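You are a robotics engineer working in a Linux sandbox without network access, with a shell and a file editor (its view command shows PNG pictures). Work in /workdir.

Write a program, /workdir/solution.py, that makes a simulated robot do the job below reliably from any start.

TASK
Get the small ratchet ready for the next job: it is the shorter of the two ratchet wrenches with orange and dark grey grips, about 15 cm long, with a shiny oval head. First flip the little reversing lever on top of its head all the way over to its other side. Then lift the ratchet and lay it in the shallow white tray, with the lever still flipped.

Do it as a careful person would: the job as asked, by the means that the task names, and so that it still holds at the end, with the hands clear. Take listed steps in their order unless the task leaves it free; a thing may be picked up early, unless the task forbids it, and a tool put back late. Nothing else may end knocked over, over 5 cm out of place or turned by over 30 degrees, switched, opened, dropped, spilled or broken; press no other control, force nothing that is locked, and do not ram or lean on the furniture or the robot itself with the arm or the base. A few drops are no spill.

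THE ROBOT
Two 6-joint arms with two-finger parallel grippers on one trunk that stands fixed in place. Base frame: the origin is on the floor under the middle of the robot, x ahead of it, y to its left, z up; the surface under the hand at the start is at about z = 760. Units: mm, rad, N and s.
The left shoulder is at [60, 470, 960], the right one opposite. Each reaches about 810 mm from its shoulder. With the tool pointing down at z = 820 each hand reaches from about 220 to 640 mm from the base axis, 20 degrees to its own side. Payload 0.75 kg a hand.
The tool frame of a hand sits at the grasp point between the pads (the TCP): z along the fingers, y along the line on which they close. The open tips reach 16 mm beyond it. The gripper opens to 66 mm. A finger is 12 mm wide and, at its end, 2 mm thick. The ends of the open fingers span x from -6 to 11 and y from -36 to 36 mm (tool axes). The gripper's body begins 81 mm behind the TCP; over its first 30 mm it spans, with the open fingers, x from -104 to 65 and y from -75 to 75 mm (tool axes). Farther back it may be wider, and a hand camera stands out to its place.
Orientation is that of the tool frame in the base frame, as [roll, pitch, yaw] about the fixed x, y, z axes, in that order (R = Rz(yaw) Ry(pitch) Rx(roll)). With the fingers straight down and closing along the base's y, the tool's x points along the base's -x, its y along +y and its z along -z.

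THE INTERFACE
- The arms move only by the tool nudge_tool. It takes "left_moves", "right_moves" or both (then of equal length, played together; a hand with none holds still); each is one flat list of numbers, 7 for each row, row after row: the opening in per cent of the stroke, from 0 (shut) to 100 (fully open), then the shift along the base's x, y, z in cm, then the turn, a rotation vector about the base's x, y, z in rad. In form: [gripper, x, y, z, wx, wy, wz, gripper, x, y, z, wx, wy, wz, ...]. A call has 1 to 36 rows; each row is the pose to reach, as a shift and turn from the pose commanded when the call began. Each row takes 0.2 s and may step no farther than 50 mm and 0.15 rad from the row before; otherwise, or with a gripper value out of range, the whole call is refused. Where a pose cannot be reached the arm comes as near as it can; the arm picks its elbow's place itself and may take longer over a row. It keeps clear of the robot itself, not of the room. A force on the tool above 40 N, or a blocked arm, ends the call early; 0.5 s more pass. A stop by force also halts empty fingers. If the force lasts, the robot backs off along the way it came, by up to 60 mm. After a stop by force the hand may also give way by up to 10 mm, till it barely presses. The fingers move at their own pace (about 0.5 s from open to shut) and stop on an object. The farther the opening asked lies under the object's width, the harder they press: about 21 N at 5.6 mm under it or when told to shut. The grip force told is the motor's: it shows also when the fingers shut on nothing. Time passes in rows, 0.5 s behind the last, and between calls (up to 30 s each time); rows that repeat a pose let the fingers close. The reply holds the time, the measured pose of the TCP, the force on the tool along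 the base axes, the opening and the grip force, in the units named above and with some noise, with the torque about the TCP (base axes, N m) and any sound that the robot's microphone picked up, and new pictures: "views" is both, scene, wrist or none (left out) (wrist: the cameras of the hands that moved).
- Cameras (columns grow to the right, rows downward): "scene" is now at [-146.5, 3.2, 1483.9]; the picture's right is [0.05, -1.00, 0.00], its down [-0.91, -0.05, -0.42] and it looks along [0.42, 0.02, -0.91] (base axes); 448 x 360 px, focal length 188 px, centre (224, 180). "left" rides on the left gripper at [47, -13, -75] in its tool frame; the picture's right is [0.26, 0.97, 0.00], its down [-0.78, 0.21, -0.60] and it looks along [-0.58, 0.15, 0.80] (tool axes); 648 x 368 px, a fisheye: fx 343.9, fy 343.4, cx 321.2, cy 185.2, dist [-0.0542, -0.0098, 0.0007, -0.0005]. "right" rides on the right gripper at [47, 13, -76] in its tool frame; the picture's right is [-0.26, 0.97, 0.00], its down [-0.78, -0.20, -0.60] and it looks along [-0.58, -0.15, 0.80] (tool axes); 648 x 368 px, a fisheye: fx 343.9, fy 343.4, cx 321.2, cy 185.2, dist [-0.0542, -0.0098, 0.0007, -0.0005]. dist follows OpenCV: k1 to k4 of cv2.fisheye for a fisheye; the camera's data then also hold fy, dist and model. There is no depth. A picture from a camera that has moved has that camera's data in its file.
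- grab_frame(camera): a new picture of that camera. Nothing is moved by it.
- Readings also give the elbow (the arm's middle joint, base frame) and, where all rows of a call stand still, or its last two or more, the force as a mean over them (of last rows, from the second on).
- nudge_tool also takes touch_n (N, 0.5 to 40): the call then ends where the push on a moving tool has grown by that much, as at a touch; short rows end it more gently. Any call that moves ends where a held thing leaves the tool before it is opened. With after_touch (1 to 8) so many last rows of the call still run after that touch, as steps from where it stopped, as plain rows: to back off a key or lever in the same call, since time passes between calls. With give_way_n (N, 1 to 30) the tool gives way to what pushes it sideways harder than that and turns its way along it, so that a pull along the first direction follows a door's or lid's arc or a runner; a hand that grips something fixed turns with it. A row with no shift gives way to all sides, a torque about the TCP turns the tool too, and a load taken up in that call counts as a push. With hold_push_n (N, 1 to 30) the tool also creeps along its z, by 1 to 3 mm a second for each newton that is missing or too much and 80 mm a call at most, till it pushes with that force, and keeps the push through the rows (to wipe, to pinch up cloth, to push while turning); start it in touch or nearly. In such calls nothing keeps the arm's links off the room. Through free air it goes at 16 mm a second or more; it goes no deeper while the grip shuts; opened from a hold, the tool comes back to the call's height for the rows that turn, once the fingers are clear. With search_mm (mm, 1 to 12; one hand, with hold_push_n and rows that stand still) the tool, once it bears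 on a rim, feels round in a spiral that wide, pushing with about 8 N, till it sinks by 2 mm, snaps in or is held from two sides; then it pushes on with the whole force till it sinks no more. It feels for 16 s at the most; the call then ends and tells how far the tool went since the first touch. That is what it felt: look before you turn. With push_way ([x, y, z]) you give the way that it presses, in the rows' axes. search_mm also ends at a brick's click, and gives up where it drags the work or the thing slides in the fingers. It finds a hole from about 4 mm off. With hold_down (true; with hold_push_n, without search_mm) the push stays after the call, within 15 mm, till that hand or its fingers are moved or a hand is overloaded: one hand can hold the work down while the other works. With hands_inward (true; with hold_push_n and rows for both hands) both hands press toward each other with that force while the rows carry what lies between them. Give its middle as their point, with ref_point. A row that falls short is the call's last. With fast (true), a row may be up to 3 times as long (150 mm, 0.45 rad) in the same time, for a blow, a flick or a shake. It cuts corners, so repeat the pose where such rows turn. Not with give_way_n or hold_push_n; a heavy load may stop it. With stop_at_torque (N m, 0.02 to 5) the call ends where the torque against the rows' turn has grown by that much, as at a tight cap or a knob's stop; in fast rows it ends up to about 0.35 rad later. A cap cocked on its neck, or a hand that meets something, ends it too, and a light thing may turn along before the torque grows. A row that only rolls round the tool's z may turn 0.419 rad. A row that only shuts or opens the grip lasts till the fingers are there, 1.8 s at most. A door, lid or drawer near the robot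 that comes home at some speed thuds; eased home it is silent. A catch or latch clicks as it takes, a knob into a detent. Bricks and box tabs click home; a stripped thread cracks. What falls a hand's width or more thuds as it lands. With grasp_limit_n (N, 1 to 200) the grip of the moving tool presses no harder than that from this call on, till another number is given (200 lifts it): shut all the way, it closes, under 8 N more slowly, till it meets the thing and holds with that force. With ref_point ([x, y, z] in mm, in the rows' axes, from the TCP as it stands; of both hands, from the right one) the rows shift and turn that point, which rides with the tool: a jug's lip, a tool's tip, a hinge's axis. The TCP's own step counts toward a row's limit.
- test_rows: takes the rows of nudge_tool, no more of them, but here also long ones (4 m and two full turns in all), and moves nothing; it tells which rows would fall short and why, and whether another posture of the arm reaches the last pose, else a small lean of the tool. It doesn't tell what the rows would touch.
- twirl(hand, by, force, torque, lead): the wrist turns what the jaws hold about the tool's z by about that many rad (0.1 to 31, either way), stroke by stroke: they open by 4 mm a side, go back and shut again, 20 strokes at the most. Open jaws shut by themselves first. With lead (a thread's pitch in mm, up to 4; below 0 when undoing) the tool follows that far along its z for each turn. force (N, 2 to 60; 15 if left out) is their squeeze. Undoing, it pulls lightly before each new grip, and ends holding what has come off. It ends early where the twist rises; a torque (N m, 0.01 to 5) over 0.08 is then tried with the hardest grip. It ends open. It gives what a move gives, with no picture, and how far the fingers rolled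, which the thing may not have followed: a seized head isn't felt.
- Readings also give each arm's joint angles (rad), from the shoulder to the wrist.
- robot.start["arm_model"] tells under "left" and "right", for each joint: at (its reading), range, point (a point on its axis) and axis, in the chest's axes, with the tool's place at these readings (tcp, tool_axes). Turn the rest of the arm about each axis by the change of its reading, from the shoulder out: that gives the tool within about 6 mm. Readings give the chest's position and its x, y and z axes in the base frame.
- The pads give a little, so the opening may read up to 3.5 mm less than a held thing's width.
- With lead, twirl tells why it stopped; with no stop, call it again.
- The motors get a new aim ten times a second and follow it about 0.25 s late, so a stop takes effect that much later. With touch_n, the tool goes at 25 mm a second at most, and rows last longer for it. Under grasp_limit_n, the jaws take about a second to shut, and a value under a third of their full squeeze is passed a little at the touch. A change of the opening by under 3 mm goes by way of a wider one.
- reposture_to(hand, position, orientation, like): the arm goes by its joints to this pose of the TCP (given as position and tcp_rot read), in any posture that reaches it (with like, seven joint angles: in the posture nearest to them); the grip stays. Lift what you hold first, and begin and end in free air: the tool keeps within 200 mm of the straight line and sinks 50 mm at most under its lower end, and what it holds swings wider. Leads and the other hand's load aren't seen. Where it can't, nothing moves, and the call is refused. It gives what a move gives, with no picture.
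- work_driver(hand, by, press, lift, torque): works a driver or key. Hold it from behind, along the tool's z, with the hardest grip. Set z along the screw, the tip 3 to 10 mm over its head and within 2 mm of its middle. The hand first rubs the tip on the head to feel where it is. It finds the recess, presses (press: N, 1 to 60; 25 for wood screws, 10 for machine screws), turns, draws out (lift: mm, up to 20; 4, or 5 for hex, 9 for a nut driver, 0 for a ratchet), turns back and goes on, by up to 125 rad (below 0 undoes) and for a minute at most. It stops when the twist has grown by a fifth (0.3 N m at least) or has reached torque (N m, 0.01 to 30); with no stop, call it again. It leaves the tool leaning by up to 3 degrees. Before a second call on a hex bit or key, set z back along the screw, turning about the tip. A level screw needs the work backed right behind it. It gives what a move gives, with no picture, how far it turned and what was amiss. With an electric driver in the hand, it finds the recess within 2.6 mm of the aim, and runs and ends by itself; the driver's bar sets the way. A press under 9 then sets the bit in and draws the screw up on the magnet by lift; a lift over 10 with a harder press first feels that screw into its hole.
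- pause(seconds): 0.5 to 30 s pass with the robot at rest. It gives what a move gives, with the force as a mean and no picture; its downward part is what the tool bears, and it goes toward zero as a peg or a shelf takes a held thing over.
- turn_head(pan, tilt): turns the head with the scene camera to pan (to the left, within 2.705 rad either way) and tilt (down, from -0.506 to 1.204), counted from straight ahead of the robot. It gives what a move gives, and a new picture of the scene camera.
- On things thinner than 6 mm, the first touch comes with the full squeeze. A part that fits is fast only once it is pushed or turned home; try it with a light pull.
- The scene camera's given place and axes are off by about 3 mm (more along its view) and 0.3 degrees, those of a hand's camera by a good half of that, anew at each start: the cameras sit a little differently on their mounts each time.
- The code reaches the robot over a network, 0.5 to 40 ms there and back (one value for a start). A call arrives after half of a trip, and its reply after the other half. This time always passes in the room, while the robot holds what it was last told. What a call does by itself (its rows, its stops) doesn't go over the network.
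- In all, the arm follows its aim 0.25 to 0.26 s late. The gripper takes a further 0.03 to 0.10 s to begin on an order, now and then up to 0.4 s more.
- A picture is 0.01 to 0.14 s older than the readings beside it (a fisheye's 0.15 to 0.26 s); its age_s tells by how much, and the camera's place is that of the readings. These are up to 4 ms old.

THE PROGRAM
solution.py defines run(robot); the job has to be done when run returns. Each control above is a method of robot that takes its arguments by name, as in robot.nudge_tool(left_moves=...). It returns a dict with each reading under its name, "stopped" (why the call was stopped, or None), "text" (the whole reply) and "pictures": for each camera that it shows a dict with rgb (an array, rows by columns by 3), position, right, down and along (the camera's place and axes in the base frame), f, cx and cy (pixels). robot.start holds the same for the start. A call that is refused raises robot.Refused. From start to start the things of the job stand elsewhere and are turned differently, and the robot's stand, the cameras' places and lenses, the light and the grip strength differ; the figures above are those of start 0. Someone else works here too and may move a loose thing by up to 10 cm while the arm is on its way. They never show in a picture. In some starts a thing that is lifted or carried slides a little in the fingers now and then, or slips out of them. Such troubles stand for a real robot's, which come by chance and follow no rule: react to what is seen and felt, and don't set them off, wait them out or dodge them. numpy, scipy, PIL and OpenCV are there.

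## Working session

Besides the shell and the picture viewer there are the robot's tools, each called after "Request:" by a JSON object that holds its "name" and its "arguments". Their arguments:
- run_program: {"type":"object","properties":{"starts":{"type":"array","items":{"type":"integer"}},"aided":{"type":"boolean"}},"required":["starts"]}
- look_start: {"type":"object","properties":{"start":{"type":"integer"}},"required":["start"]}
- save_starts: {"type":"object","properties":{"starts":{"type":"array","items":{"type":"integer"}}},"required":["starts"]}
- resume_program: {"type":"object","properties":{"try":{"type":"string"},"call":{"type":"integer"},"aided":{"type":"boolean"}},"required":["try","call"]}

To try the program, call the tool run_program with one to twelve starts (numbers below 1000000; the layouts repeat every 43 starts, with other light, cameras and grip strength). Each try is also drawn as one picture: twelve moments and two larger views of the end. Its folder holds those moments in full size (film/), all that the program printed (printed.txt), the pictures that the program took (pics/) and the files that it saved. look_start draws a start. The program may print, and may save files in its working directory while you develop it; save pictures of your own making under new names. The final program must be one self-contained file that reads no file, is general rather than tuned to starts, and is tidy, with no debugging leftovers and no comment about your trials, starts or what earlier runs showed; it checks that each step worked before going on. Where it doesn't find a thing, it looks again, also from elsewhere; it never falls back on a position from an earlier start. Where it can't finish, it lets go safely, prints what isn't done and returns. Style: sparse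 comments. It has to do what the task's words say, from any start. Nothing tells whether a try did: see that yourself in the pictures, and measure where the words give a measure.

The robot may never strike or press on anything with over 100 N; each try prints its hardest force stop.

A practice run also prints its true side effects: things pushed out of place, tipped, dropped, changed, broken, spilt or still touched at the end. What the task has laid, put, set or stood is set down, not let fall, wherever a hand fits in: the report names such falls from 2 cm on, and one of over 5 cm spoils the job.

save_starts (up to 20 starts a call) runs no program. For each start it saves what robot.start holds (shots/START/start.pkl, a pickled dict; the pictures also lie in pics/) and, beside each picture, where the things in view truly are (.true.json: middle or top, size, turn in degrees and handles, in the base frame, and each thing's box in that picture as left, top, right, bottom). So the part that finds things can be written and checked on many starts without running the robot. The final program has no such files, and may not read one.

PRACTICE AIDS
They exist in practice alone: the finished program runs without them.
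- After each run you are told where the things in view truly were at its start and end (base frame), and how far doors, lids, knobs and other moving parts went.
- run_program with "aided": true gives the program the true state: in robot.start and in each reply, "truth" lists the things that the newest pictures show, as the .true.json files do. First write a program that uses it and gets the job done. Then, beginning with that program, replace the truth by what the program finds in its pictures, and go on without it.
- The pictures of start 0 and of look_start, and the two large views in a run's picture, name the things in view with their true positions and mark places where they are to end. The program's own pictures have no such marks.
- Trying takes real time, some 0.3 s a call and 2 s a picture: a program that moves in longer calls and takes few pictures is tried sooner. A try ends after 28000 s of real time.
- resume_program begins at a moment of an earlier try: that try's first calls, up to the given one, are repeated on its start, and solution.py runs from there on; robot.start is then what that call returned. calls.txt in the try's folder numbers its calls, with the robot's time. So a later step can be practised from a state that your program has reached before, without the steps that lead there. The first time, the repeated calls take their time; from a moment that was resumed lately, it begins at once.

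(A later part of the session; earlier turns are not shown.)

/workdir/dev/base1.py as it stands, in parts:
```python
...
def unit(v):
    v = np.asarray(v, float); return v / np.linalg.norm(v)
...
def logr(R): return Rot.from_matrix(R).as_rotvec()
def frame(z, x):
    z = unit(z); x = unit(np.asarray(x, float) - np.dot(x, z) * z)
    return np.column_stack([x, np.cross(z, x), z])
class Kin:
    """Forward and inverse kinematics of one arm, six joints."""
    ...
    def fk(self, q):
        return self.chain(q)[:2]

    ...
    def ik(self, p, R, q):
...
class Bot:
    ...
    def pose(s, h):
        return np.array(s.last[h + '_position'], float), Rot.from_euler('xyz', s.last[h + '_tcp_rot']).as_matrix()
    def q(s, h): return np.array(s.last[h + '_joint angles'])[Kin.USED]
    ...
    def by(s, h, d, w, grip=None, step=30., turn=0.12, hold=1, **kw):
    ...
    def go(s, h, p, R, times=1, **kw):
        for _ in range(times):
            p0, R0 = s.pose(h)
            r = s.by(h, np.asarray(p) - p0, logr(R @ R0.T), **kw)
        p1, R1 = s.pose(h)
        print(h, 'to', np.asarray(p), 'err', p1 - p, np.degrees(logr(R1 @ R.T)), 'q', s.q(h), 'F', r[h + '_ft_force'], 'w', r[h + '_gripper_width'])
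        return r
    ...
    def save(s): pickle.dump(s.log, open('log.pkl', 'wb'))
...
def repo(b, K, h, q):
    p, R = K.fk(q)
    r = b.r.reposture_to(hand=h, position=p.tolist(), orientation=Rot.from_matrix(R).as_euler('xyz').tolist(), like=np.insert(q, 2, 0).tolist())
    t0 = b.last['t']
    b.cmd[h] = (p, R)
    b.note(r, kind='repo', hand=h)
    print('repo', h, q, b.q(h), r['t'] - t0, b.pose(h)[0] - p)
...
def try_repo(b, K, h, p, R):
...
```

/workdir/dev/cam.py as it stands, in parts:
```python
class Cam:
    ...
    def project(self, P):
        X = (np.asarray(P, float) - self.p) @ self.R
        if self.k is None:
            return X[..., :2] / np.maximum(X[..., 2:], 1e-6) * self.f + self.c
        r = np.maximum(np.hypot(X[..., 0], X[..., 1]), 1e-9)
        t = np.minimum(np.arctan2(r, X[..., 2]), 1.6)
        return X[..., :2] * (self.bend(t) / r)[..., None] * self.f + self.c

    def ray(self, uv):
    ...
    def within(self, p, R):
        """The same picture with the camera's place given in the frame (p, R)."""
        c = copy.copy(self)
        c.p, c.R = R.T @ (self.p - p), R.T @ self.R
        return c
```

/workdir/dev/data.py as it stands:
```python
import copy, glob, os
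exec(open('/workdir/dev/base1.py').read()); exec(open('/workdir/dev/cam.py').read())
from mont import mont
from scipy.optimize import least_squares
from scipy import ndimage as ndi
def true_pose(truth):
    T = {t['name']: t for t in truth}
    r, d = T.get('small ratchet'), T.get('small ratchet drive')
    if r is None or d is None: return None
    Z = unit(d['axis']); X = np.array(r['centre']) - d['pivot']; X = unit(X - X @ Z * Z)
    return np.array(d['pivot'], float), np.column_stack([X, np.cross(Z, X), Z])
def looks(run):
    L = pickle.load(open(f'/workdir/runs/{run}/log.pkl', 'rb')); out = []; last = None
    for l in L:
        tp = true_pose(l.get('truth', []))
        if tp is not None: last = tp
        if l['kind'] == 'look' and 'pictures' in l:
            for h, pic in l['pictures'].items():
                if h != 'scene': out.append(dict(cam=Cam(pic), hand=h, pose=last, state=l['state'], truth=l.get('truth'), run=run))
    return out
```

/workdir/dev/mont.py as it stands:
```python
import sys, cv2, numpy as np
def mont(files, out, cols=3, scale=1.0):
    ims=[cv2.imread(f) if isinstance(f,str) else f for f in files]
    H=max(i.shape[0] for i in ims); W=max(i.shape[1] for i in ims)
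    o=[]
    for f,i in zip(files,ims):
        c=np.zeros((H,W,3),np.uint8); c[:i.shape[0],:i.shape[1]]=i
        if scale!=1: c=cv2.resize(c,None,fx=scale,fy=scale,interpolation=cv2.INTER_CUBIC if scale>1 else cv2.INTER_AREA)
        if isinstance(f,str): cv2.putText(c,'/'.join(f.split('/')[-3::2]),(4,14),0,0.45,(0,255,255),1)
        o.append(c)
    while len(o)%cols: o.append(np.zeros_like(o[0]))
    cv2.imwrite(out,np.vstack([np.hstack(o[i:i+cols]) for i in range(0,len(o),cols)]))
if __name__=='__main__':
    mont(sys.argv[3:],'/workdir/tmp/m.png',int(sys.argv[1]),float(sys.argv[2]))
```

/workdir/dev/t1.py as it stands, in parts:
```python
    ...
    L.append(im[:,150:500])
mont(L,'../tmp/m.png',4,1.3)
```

View /workdir/tmp/m.png

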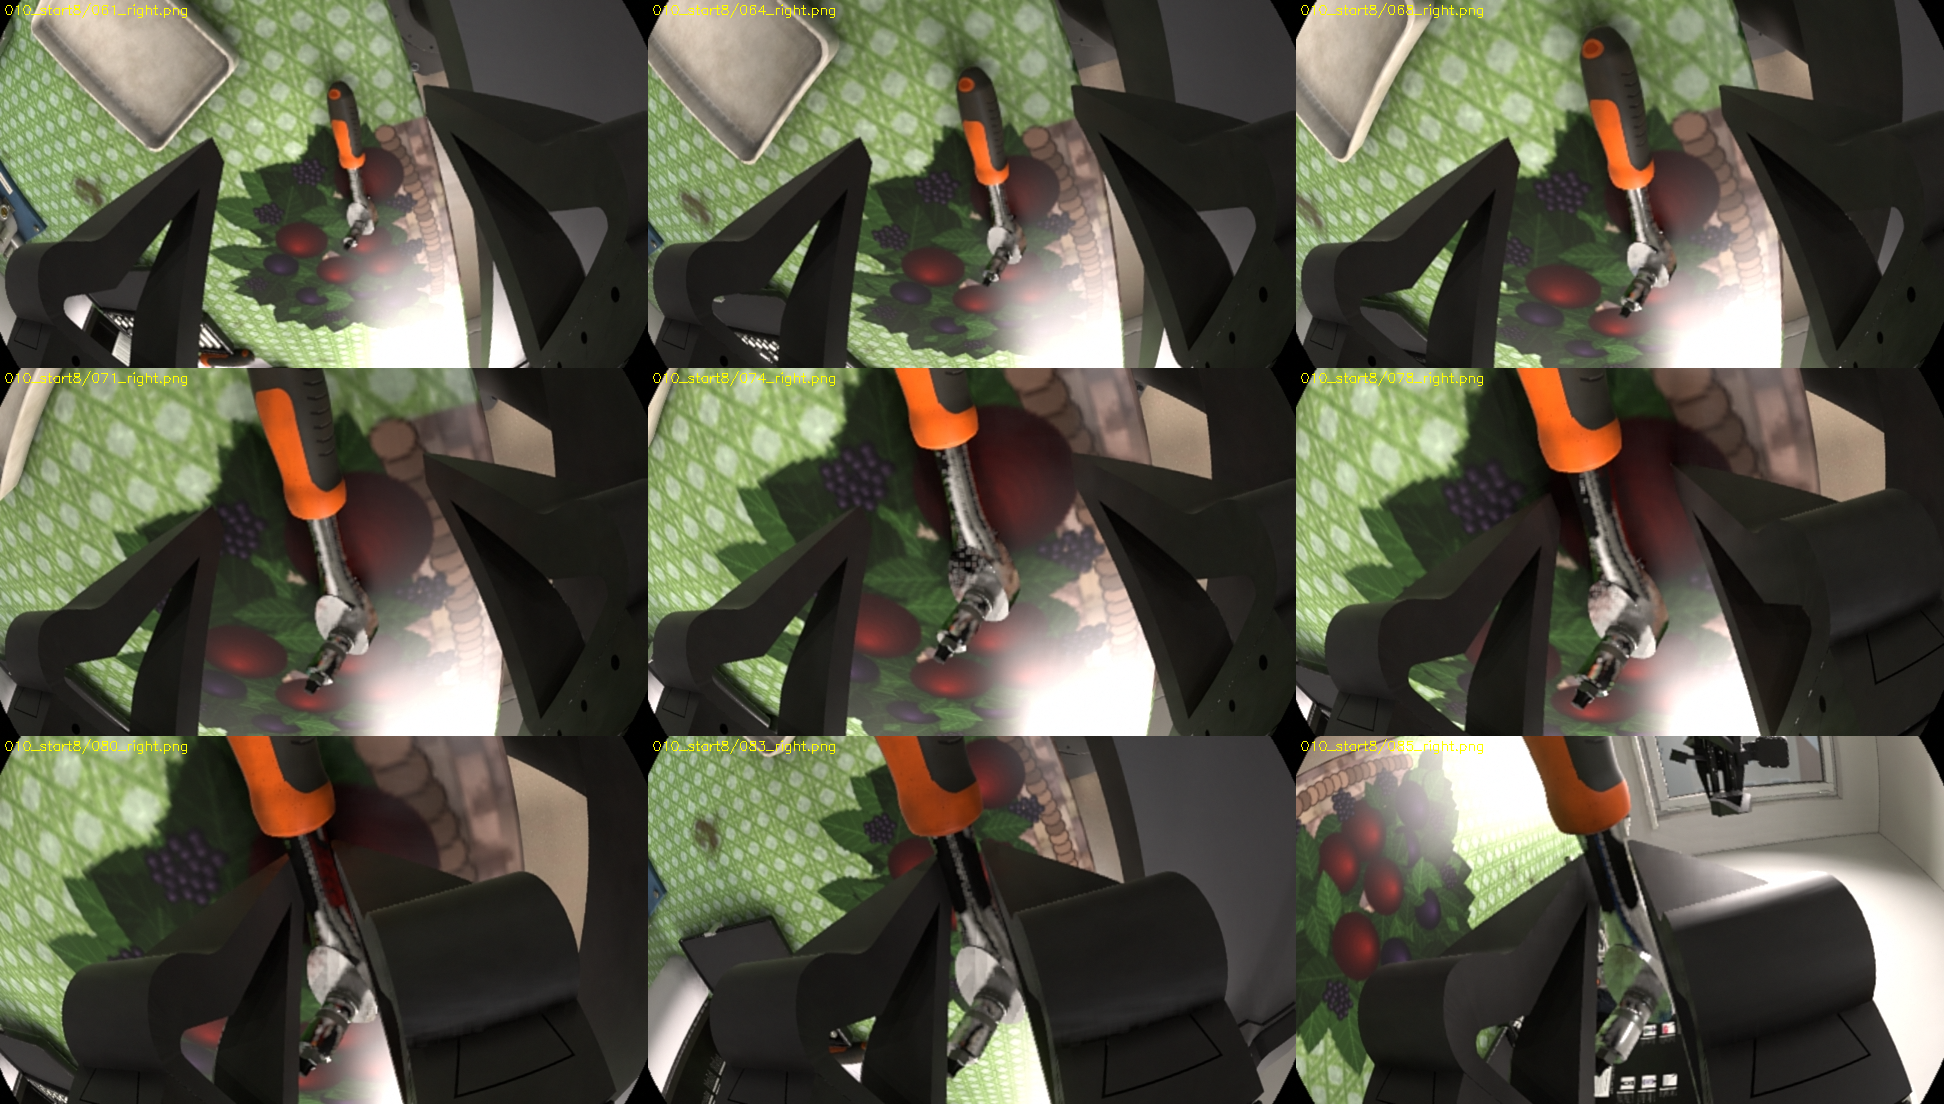

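```bash
cd /workdir/dev; cat > e7.py <<'EOF'
def run(robot):
    b = Bot(robot)
    try: main(b, robot)
    finally: b.save()
def jcmd(b, K, h, qc0, qc1, hold=1):
    p0, R0 = K.fk(qc0); p1, R1 = K.fk(qc1)
    b.by(h, p1 - p0, logr(R1 @ R0.T), hold=hold)
    p, R = b.pose(h)
    return K.ik(p, R, b.q(h))
def main(b, robot):
    K = {h: Kin(robot.start, h) for h in ('left', 'right')}
    np.set_printoptions(precision=1)
    for h, q in (('left', np.array([0.7, 0.3, 1.8, -1.7, -0.8, -0.25])),):
        print(K[h].fk(q))
        try_repo(b, K['right'], 'right', np.array([330, -250, 1050.]), frame([0, 0, -1], [-1, 0, 0]))
        repo(b, K[h], h, q)
        qc = q.copy()
        for s in [0, 0, .005, .01, .02, .03, .04, .05, .06, .062, .064, .066, .068, .068, .06, .05, .04, .03, .02, .01, 0, -.01, -.02, -.022, -.024, -.026, -.026, 0, .02, .03, .035, .04]:
            q1 = q + s
            m = jcmd(b, K[h], h, qc, q1); qc = q1
            print('%6.1f' % (s * 1000), (m - q) * 1000, (b.q(h) - q) * 1000, b.last['t'])
EOF
cat base1.py e7.py > ../solution.py
```

```text
(no output)
```

Request:
{"name": "run_program", "arguments": {"starts": [8,3], "aided": true}}

```text
start 8: the program ran to its end; ended at 34 s after 34 calls; force stops 0; side effects: none; picture: runs/012_start8/film.png
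truly, at the start (base frame, mm): small ratchet middle [266.0, -28.0, 771.0], turned -101.0 degrees; spares tray top [386.0, -213.0, 763.0], turned -72.0 degrees; star bit socket middle [288.0, 28.0, 791.0], turned -101.0 degrees; loose bolt middle [530.0, -363.0, 768.0], turned -21.0 degrees; loose bolt middle [537.0, -337.0, 768.0], turned 68.0 degrees; small ratchet drive middle [281.0, 29.0, 779.0], turned to 0.0 degrees (shut 0.0, open 360.0); loose bolt middle [562.0, -373.0, 768.0], turned 13.0 degrees; loose bolt middle [556.0, -401.0, 768.0], turned 111.0 degrees; bolt tray middle [560.0, -380.0, 770.0], turned -88.0 degrees; loose bolt middle [533.0, -429.0, 768.0], turned -33.0 degrees; spares tray middle [386.0, -213.0, 771.0], turned -72.0 degrees; loose bolt middle [586.0, -338.0, 768.0], turned -86.0 degrees; loose bolt middle [584.0, -391.0, 768.0], turned -37.0 degrees; loose bolt middle [584.0, -431.0, 768.0], turned 115.0 degrees; test pump middle [745.0, -320.0, 941.0], slid to -0.0 (shut 0.0, open 55.0); bit case catch middle [606.0, -5.0, 785.0], turned to -0.0 degrees (shut 0.0, open 25.0)
truly, at the end (base frame, mm): small ratchet middle [266.0, -28.0, 771.0], turned -101.0 degrees; spares tray top [386.0, -213.0, 763.0], turned -72.0 degrees; star bit socket middle [288.0, 28.0, 791.0], turned -101.0 degrees; small ratchet drive middle [281.0, 29.0, 779.0], turned to 0.0 degrees (shut 0.0, open 360.0); spares tray middle [386.0, -213.0, 771.0], turned -72.0 degrees; bit case catch middle [606.0, -5.0, 785.0], turned to -0.0 degrees (shut 0.0, open 25.0); long spline bit middle [568.0, 178.0, 774.0], turned -102.0 degrees; long spline bit middle [583.0, 175.0, 774.0], turned -102.0 degrees; bit case lid middle [632.0, 52.0, 772.0], turned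 to 180.0 degrees (shut 0.0, open 180.0); long hex bit middle [598.0, 173.0, 774.0], turned -102.0 degrees; long hex bit middle [614.0, 169.0, 774.0], turned -102.0 degrees; loose bolt middle [537.0, -337.0, 768.0], turned 68.0 degrees; loose bolt middle [530.0, -363.0, 768.0], turned -21.0 degrees; long star bit middle [651.0, 161.0, 774.0], turned -102.0 degrees; bit case middle [657.0, 166.0, 770.0], turned -102.0 degrees; long star bit middle [668.0, 158.0, 774.0], turned -102.0 degrees
truly, parts that move: small ratchet drive turns from 0 (shut) to 360 (open) degrees: 0 at the start, 0 to 0 on the way, 0 at the end; test pump slides from 0 (shut) to 55 (open) mm: -0 at the start, -0 to -0 on the way, -0 at the end; bit case catch turns from 0 (shut) to 25 (open) degrees: -0 at the start, -0 to -0 on the way, -0 at the end; bit case lid turns from 0 (shut) to 180 (open) degrees: 180 at the start, 180 to 180 on the way, 180 at the end
 -0.   1.6  0.   1.5  0.7] [ 0.7 -0.   1.6 -0.   1.5  0.7] 1.1 [  4.6   0.9 -11.4]
repo left [ 0.7  0.3  1.8 -1.7 -0.8 -0.2] [ 0.7  0.3  1.8 -1.7 -0.8 -0.3] 4.1 [  0.7  -1.7 -22.7]
   0.0 [ 4.1 42.1  1.6  3.2  9.3 -0.3] [ 3. 42.  3.  4.  8. -1.] 6.1
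   0.0 [ 3.8 42.2  1.7  2.8  8.1  1.5] [ 3. 40.  3.  4.  8. -1.] 7.0
   5.0 [ 4.3 40.8  3.8 -4.9  8.8  9.3] [ 3. 40.  5. -3.  8.  7.] 7.9
  10.0 [ 6.  41.   7.6  4.6  8.   4.1] [ 7. 40.  8.  5.  8.  2.] 8.8
  20.0 [16.7 41.5 18.4 11.3 17.  18.7] [17. 40. 20. 14. 18. 16.] 9.7
  30.0 [26.1 40.8 29.1 18.1 27.9 30.9] [26. 40. 29. 16. 27. 32.] 10.7
  40.0 [36.6 44.  34.3 26.1 37.1 43. ] [37. 44. 36. 28. 37. 42.] 11.6
  50.0 [46.5 53.9 46.1 42.7 45.2 49.6] [47. 54. 47. 42. 44. 49.] 12.5
  60.0 [54.2 63.2 59.9 58.5 55.  55.9] [54. 61. 61. 58. 55. 56.] 13.4
  62.0 [57.8 65.  61.6 60.8 59.3 56.3] [57. 65. 62. 59. 60. 56.] 14.3
  64.0 [59.8 69.4 61.9 52.9 59.4 65.9] [59. 68. 62. 52. 60. 65.] 15.2
  66.0 [61.7 71.2 68.7 71.  64.  55.5] [61. 70. 69. 70. 63. 56.] 16.1
  68.0 [64.7 71.5 69.3 66.3 67.3 59.9] [64. 70. 69. 65. 67. 60.] 17.1
  68.0 [64.8 71.6 70.5 67.8 67.5 58. ] [64. 72. 69. 65. 67. 60.] 18.0
  60.0 [63.2 71.4 69.9 66.1 66.2 59. ] [63. 72. 69. 65. 65. 60.] 18.9
  50.0 [51.4 72.  65.  51.5 54.  48.9] [50. 72. 66. 52. 55. 48.] 19.8
  40.0 [42.  71.  57.1 38.2 47.2 34.1] [42. 70. 57. 37. 46. 35.] 20.7
  30.0 [30.9 70.  40.7 26.2 30.3 29.5] [31. 70. 41. 26. 29. 28.] 21.6
  20.0 [21.5 61.5 36.4 23.3 24.6 18.3] [21. 61. 38. 23. 23. 16.] 22.5
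  10.0 [12.5 50.  21.4 -1.9 16.9 19.3] [12. 49. 22.  0. 16. 16.] 23.4
   0.0 [ 3.3 40.5 14.8 -3.7  5.8  3.5] [ 3. 40. 15. -5.  4.  4.] 24.4
 -10.0 [ -9.9  32.7   3.2 -12.3 -11.1 -10. ] [-11.  32.   5. -12. -12. -10.] 25.3
 -20.0 [-18.5  23.6  -8.6 -26.2 -21.2 -17.5] [-18.  21.  -6. -28. -20. -15.] 26.2
 -22.0 [-20.3  22.7 -11.  -25.  -20.9 -25.2] [-21.  21.  -9. -26. -20. -24.] 27.1
 -24.0 [-22.2  19.9 -11.5 -25.7 -22.7 -25. ] [-21.  19. -11. -26. -22. -24.] 28.0
 -26.0 [-22.7  16.8 -12.4 -24.7 -22.  -30.7] [-25.  16. -11. -23. -24. -34.] 28.9
 -26.0 [-23.2  16.4 -12.4 -22.6 -23.  -34.2] [-25.  16. -11. -23. -24. -34.] 29.8
   0.0 [ -1.4  17.3   0.1 -12.1  -0.4   1.1] [ -2.  16.   1. -12.  -1.   0.] 30.8
  20.0 [17.6 23.3 18.1 14.6 18.8 15. ] [17. 23. 19. 14. 20. 14.] 31.7
  30.0 [27.1 30.8 32.4 28.7 26.9 21.3] [26. 30. 33. 28. 27. 21.] 32.6
  35.0 [32.3 37.4 35.4 33.6 34.6 32.3] [33. 37. 36. 35. 36. 30.] 33.5
  40.0 [38.1 42.1 37.3 33.6 40.9 35.8] [38. 42. 38. 35. 39. 34.] 34.4

start 3: the program ran to its end; ended at 35 s after 34 calls; force stops 0; side effects: none; picture: runs/012_start3/film.png
truly, at the start (base frame, mm): small ratchet middle [286.0, 164.0, 771.0], turned -155.0 degrees; spares tray top [444.0, -61.0, 763.0], turned 176.0 degrees; star bit socket middle [345.0, 179.0, 791.0], turned -155.0 degrees; small ratchet drive middle [342.0, 185.0, 779.0], turned to 0.0 degrees (shut 0.0, open 360.0); spinner handle middle [585.0, 406.0, 772.0], turned 100.0 degrees; spares tray middle [444.0, -61.0, 771.0], turned 176.0 degrees; long spline bit middle [568.0, 228.0, 774.0], turned -102.0 degrees; long spline bit middle [583.0, 225.0, 774.0], turned -102.0 degrees; long hex bit middle [598.0, 223.0, 774.0], turned -102.0 degrees; long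 hex bit middle [614.0, 219.0, 774.0], turned -102.0 degrees; worn sealing ring middle [592.0, 472.0, 769.0], turned -90.0 degrees; reducer cover middle [596.0, 471.0, 766.0], turned -90.0 degrees; big ratchet middle [663.0, 306.0, 778.0], turned 177.0 degrees; long star bit middle [651.0, 211.0, 774.0], turned -102.0 degrees; small socket middle [667.0, 419.0, 766.0], turned 100.0 degrees; bit case middle [657.0, 216.0, 770.0], turned -102.0 degrees
truly, at the end (base frame, mm): small ratchet middle [286.0, 164.0, 771.0], turned -155.0 degrees; spares tray top [444.0, -61.0, 763.0], turned 176.0 degrees; spares tray middle [444.0, -61.0, 771.0], turned 176.0 degrees; star bit socket middle [345.0, 179.0, 791.0], turned -155.0 degrees; small ratchet drive middle [342.0, 185.0, 779.0], turned to 0.0 degrees (shut 0.0, open 360.0); bit case catch middle [606.0, 45.0, 785.0], turned to -0.0 degrees (shut 0.0, open 25.0); bit case lid middle [632.0, 102.0, 772.0], turned to 180.0 degrees (shut 0.0, open 180.0); long spline bit middle [568.0, 228.0, 774.0], turned -102.0 degrees; loose bolt middle [530.0, -313.0, 768.0], turned -21.0 degrees; loose bolt middle [537.0, -287.0, 768.0], turned 68.0 degrees; long spline bit middle [583.0, 225.0, 774.0], turned -102.0 degrees; long hex bit middle [598.0, 223.0, 774.0], turned -102.0 degrees; loose bolt middle [533.0, -379.0, 768.0], turned -33.0 degrees; loose bolt middle [556.0, -351.0, 768.0], turned 111.0 degrees; long hex bit middle [614.0, 219.0, 774.0], turned -102.0 degrees; bolt tray middle [560.0, -330.0, 770.0], turned -88.0 degrees
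truly, parts that move: small ratchet drive turns from 0 (shut) to 360 (open) degrees: 0 at the start, 0 to 0 on the way, 0 at the end; bit case catch turns from 0 (shut) to 25 (open) degrees: -0 at the start, -0 to -0 on the way, -0 at the end; bit case lid turns from 0 (shut) to 180 (open) degrees: 180 at the start, 180 to 180 on the way, 180 at the end
.7 -0.   1.6  0.   1.5  0.7] [ 0.7 -0.   1.6  0.   1.5  0.7] 1.7 [  0.9   2.5 -11.1]
repo left [ 0.7  0.3  1.8 -1.7 -0.8 -0.2] [ 0.7  0.3  1.8 -1.7 -0.8 -0.2] 3.7 [-2.6  2.2 -7.8]
   0.0 [ 1.7  4.1 15.1 -1.4  5.9  3.9] [ 2.  4. 15.  0.  6.  4.] 6.3
   0.0 [ 1.5  4.4 13.9 -2.4  5.7  5.1] [ 2.  4. 15.  0.  6.  4.] 7.2
   5.0 [ 2.3  9.3 15.   0.5  5.9  2.8] [ 2.  9. 13.  0.  6.  4.] 8.2
  10.0 [ 5.5 15.2 13.8  5.   5.2  5.7] [ 5. 16. 13.  5.  6.  6.] 9.1
  20.0 [17.5 24.1 18.  11.3 17.4 15.8] [17. 25. 17. 11. 16. 16.] 10.0
  30.0 [28.  33.3 28.5 24.  28.3 31.7] [28. 33. 29. 24. 29. 32.] 11.0
  40.0 [38.  44.  34.9 33.4 35.6 36.8] [38. 44. 36. 35. 36. 35.] 11.9
  50.0 [49.4 53.7 45.7 43.8 48.2 51. ] [49. 54. 45. 44. 48. 51.] 12.8
  60.0 [61.1 64.3 52.  46.7 58.7 66.5] [61. 65. 54. 49. 58. 65.] 13.8
  62.0 [62.9 68.3 56.  56.2 61.1 62.2] [63. 68. 55. 54. 60. 63.] 14.7
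  64.0 [63.6 68.5 60.4 64.3 62.6 57.4] [63. 70. 59. 63. 62. 58.] 15.6
  66.0 [63.8 68.1 68.7 67.1 64.  58.2] [63. 70. 66. 66. 62. 58.] 16.5
  68.0 [65.1 71.6 67.8 63.2 64.4 64.8] [64. 72. 68. 65. 63. 65.] 17.5
  68.0 [65.9 71.2 69.6 62.8 66.3 65. ] [64. 72. 68. 59. 63. 67.] 18.4
  60.0 [61.3 71.7 67.4 51.8 64.5 64.6] [61. 72. 68. 54. 63. 63.] 19.3
  50.0 [52.1 71.4 64.4 39.6 58.4 54.2] [52. 72. 64. 40. 58. 53.] 20.2
  40.0 [41.9 71.6 51.6 31.1 45.1 47.3] [42. 72. 52. 31. 44. 49.] 21.2
  30.0 [30.5 70.7 44.1 26.2 32.8 33.1] [30. 72. 45. 28. 32. 30.] 22.1
  20.0 [22.1 64.3 33.7 22.7 24.3 16. ] [23. 65. 34. 24. 25. 14.] 23.0
  10.0 [12.5 50.7 25.2  4.5 15.5 14.1] [12. 51. 26.  4. 16. 14.] 24.0
   0.0 [ 2.5 39.7 18.4  1.2  5.4 -3.4] [ 2. 40. 17.  2.  4. -3.] 24.9
 -10.0 [ -6.2  31.7   2.5 -16.8  -4.8  -5. ] [ -7.  32.   1. -16.  -5.  -5.] 25.8
 -20.0 [-17.7  19.6  -9.  -32.  -15.3 -12. ] [-18.  21.  -9. -30. -15. -14.] 26.8
 -22.0 [-19.5  19.1  -8.8 -24.2 -16.3 -22.4] [-19.  19. -11. -26. -17. -21.] 27.7
 -24.0 [-21.7  18.  -10.7 -25.2 -19.2 -20.5] [-23.  18. -11. -26. -19. -21.] 28.6
 -26.0 [-23.9  17.2 -12.8 -28.6 -23.9 -28.3] [-25.  18. -13. -28. -24. -29.] 29.6
 -26.0 [-24.2  17.1 -14.9 -30.6 -24.  -26.3] [-25.  18. -15. -28. -26. -29.] 30.5
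   0.0 [ -6.   17.4  -7.1 -13.   -6.9   2.3] [ -7.  18.  -8. -12.  -6.   2.] 31.4
  20.0 [16.1 25.  20.1 13.2 15.7 11.2] [16. 26. 19. 12. 15. 11.] 32.4
  30.0 [27.4 35.6 30.4 31.5 26.8 20.4] [28. 35. 29. 31. 27. 21.] 33.3
  35.0 [35.5 38.9 32.9 30.5 37.8 29.9] [35. 40. 33. 31. 36. 30.] 34.2
  40.0 [37.2 45.4 36.1 34.6 37.8 39.8] [37. 46. 36. 37. 39. 39.] 35.1
```

```bash
cd /workdir; P=runs/010_start8/pics; python3 dev/mont.py 3 1 $P/005_left.png $P/007_left.png $P/009_left.png $P/011_left.png $P/014_left.png $P/018_right.png $P/022_right.png $P/035_right.png $P/041_right.png;
```

```text
(no output)
```

View /workdir/tmp/m.png

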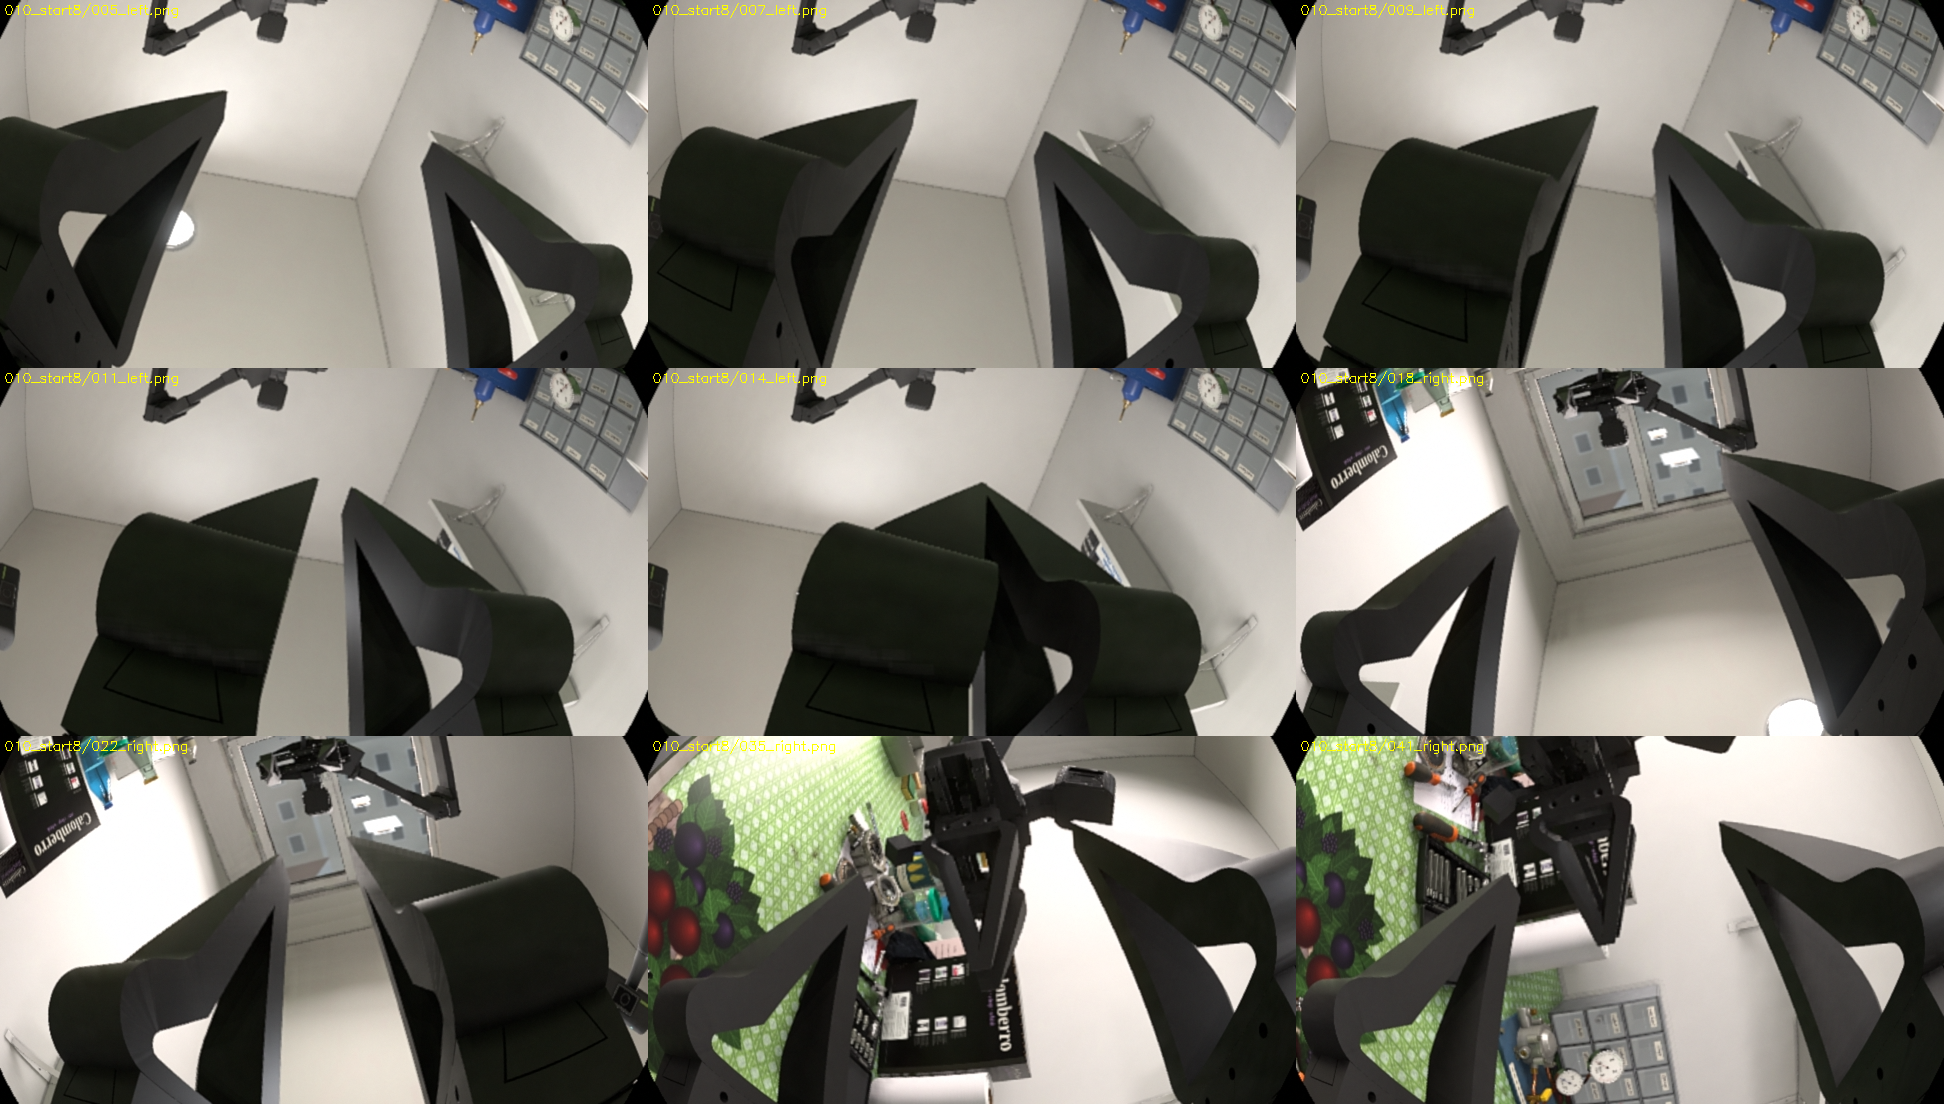

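```bash
cd /workdir/dev; cat > f1.py <<'EOF'
exec(open('data.py').read())
L=[l for l in looks('010_start8')][:12]
ims=[]
for l in L:
    h=l['hand']; s=l['state']; p=np.array(s[h+'_position']); R=Rot.from_euler('xyz',s[h+'_tcp_rot']).as_matrix()
    c=l['cam'].within(p,R); w=s[h+'_gripper_width']; print(h,w,c.p,c.R[:,2])
    if h=='left' and w>5:
      for sg in (-1,1):
        uv=c.project([4,sg*w/2,16]).astype(int)
        x0,y0=uv[0]-30,uv[1]-30
        crop=c.rgb[y0:y0+60,x0:x0+60,::-1]; crop=(255*(crop/255.)**.5).astype('u1')
        crop=cv2.resize(crop,None,fx=6,fy=6,interpolation=cv2.INTER_CUBIC)
        for P in ([0,sg*w/2,16],[8.5,sg*w/2,16],[8.5,sg*(w/2+2),16]):
            u=(c.project(P)-[x0,y0]+.5)*6; cv2.circle(crop,tuple(u.astype(int)),3,(0,0,255),-1)
        cv2.putText(crop,f'{w} {x0} {y0}',(3,14),0,.5,(0,0,255)); ims.append(crop)
mont(ims,'../tmp/m.png',4)
EOF
python3 f1.py
```

```text
left 66.2 [ 48.28 -11.98 -75.7 ] [-0.58  0.15  0.8 ]
left 39.8 [ 48.1  -12.03 -75.97] [-0.58  0.15  0.8 ]
left 20.0 [ 48.34 -12.02 -76.06] [-0.58  0.15  0.8 ]
left 10.2 [ 48.57 -12.1  -75.93] [-0.58  0.15  0.8 ]
left 0.0 [ 48.46 -12.1  -75.93] [-0.58  0.15  0.8 ]
left 66.0 [ 48.56 -12.02 -75.75] [-0.58  0.15  0.8 ]
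right 66.0 [ 47.62  11.82 -76.13] [-0.58 -0.15  0.8 ]
right 40.1 [ 47.66  11.62 -76.08] [-0.58 -0.15  0.8 ]
right 20.1 [ 47.48  11.79 -75.97] [-0.58 -0.15  0.8 ]
right 10.0 [ 47.6   11.7  -75.96] [-0.58 -0.15  0.8 ]
right 0.0 [ 47.78  11.49 -76.1 ] [-0.58 -0.15  0.8 ]
right 65.6 [ 47.75  11.53 -76.29] [-0.58 -0.15  0.8 ]
```

View /workdir/tmp/m.png

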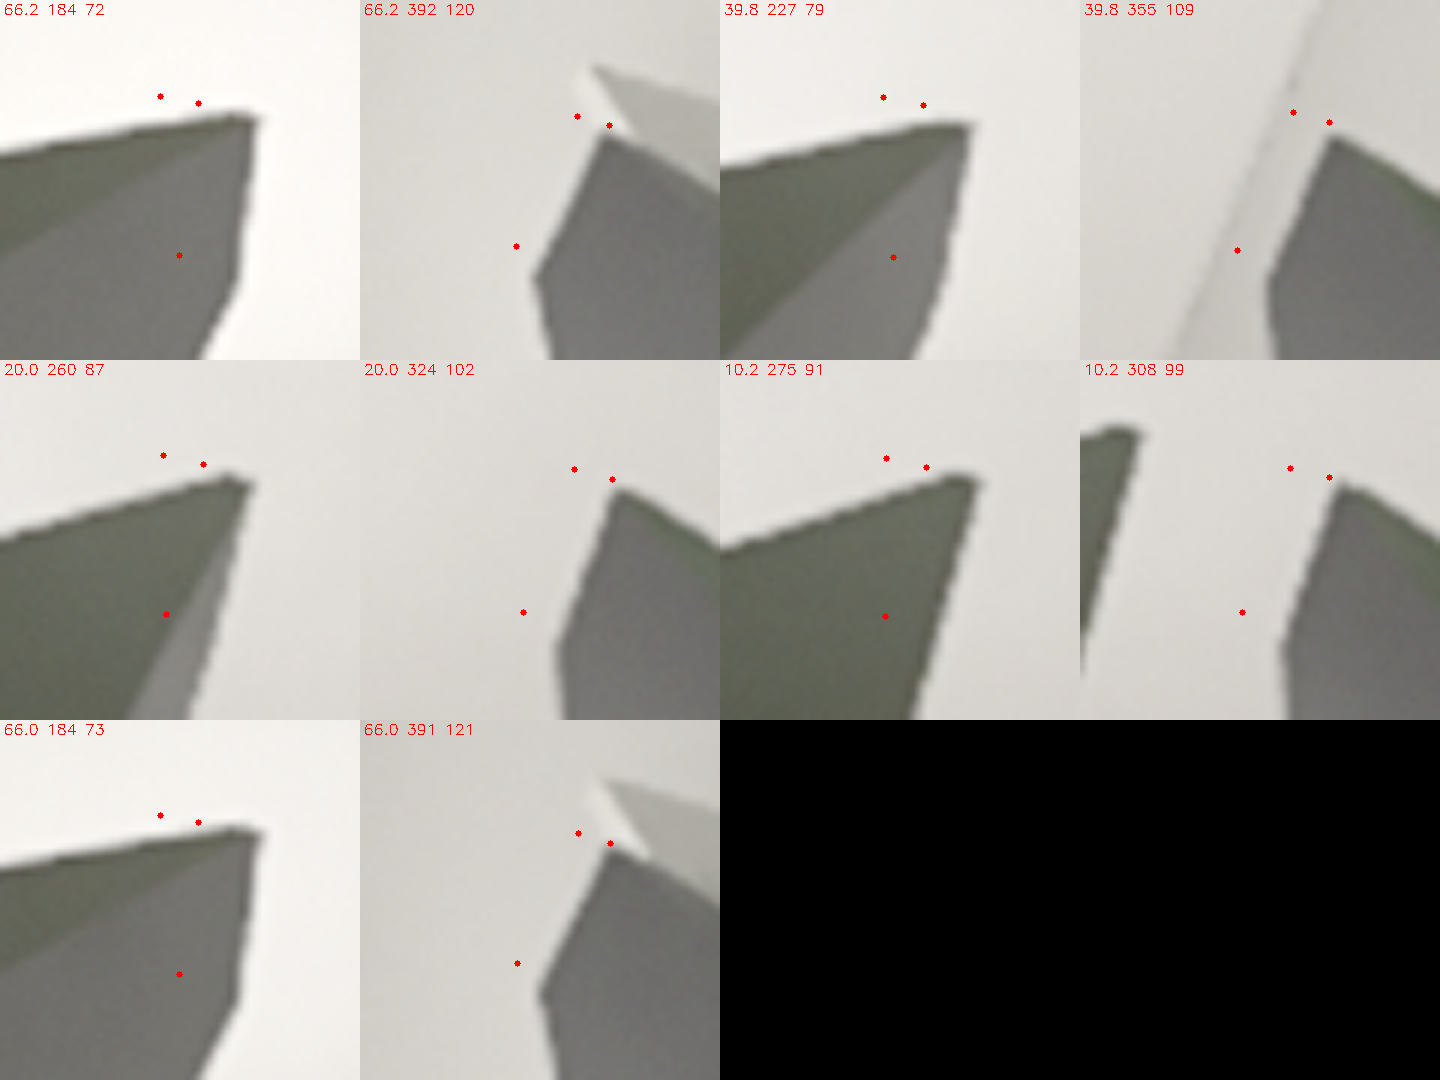

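```bash
cd /workdir/dev; cat > f2.py <<'EOF'
exec(open('data.py').read())
L=[l for l in looks('010_start8')][:12]
V=[]
for l in L:
    h=l['hand']; s=l['state']; p=np.array(s[h+'_position']); R=Rot.from_euler('xyz',s[h+'_tcp_rot']).as_matrix()
    c=l['cam'].within(p,R); w=s[h+'_gripper_width']
    w=min([66,39.6,19.8,9.9,0],key=lambda x:abs(x-w))
    V.append((h,c,w))
for h in ('left','right'):
    cs=[c for k,c,w in V if k==h]; p=np.mean([c.p for c in cs],0); R=Rot.from_matrix([c.R for c in cs]).mean().as_matrix()
    for c in cs: c.p,c.R=p,R
def segs(m):
    xc,zc,xd,zd,xe,xa,ta,te,w0=m
    return [((xc,w0,zc),(xd,w0,zd)),((xd,w0,zd),(xe,te,-20)),((xc,w0+1.2,zc),(xa,ta,-5))]
def edge_pts(c,w,m,dp,rng):
    g=np.sqrt(c.rgb.astype('f4').mean(2)); out=[]
    for sg in (-1,1):
        for k,(a,b) in enumerate(segs(m)):
            if k<2 and abs(sg*w/2-c.p[1])<8 or (k==1 and sg*c.p[1]>0 and w<39): continue
            t=np.linspace(.15,.85,12)[:,None] if k<2 else np.linspace(.15,.7,12)[:,None]
            P=(np.array(a)*(1-t)+np.array(b)*t+[0,w/2,0])*[1,sg,1]
            uv=c.project(P-dp); d=np.gradient(uv,axis=0); n=d[:,::-1]*[1,-1]; n/=np.linalg.norm(n,axis=1)[:,None]
            s=np.arange(-rng,rng+.01,.25)
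            U=uv[:,None]+n[:,None]*s[None,:,None]
            v=ndi.map_coordinates(g,[U[...,1],U[...,0]],order=3)
            gr=np.abs(ndi.gaussian_filter1d(v,2,axis=1,order=1)); i=gr.argmax(1)
            for j in range(len(P)):
                if gr[j,i[j]]>.3: out.append((sg,k,c.ray(U[j,i[j]])))
    return out
def res(c,w,m,dp,E):
    S=segs(m); r=[]
    for sg,k,d in E:
        a,b=[(np.array(x)+[0,w/2,0])*[1,sg,1]-dp-c.p for x in S[k]]
        r.append(unit(np.cross(a,b))@d*344)
    return np.array(r)
m=np.array([8.5,16,0,16,-3,18,12,0,0.]); 
DP={'left':np.array([1,-2.2,0.]),'right':np.zeros(3)}
for it,rng in enumerate((9,6,3,3)):
    W=[(h,c,w,edge_pts(c,w,m,DP[h],rng)) for h,c,w in V if w>5]
    def f(x):
        mm=x[:9].copy(); mm[1]=16; mm[0]=8.5
        D={'left':x[9:12],'right':x[12:15]}
        return np.concatenate([res(c,w,mm,D[h],E) for h,c,w,E in W]+[(x[:9]-[8.5,16,0,16,-3,18,12,0,0])*[1,1,.1,.1,.1,.1,.1,.1,.1]])
    o=least_squares(f,np.r_[m,DP['left'],DP['right']],loss='cauchy',f_scale=.5 if it else 2)
    m=o.x[:9]; DP={'left':o.x[9:12],'right':o.x[12:15]}; print(m,DP,np.median(np.abs(o.fun)))
ims=[]
for h,c,w in V:
    if w<5: continue
    im=c.rgb[:,:,::-1].copy(); im=cv2.resize(im,None,fx=2,fy=2,interpolation=cv2.INTER_CUBIC)
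    for sg in (-1,1):
        for a,b in segs(m):
            t=np.linspace(0,1,8)[:,None]; P=(np.array(a)*(1-t)+np.array(b)*t+[0,w/2,0])*[1,sg,1]
            for u in c.project(P-DP[h]): cv2.circle(im,tuple(np.round(u*2+.5).astype(int)),1,(0,0,255),-1)
    ims.append(im[130:560,250:1050])
mont([ims[i] for i in (0,1,2,5,6,7)],'../tmp/m.png',2)
for h in DP: print(h,[c.p for k,c,w in V if k==h][0]+DP[h])
EOF
python3 f2.py
```

```text
[  8.5   16.    -1.3   15.9  -14.46  11.72  15.45   3.94   0.13] {'left': array([ 1.3 , -2.88, -1.99]), 'right': array([-2.79, -1.33,  5.47])} 0.31393905328952676
[  8.5   16.    -1.46  15.9  -14.27  12.21  11.98   3.6    0.13] {'left': array([ 1.06, -2.85, -1.96]), 'right': array([-3.14, -1.61,  6.09])} 0.282952397274812
[  8.5   16.    -1.55  16.02 -14.36  11.87  12.66   3.57   0.1 ] {'left': array([ 0.94, -2.85, -1.77]), 'right': array([-3.32, -1.66,  6.14])} 0.24124329902297098
[  8.5   16.    -1.49  16.05 -14.34  11.82  12.94   3.57   0.1 ] {'left': array([ 0.97, -2.85, -1.77]), 'right': array([-3.32, -1.66,  6.13])} 0.25510030368244785
left [ 49.35 -14.89 -77.66]
right [ 44.33  10.   -69.96]
```

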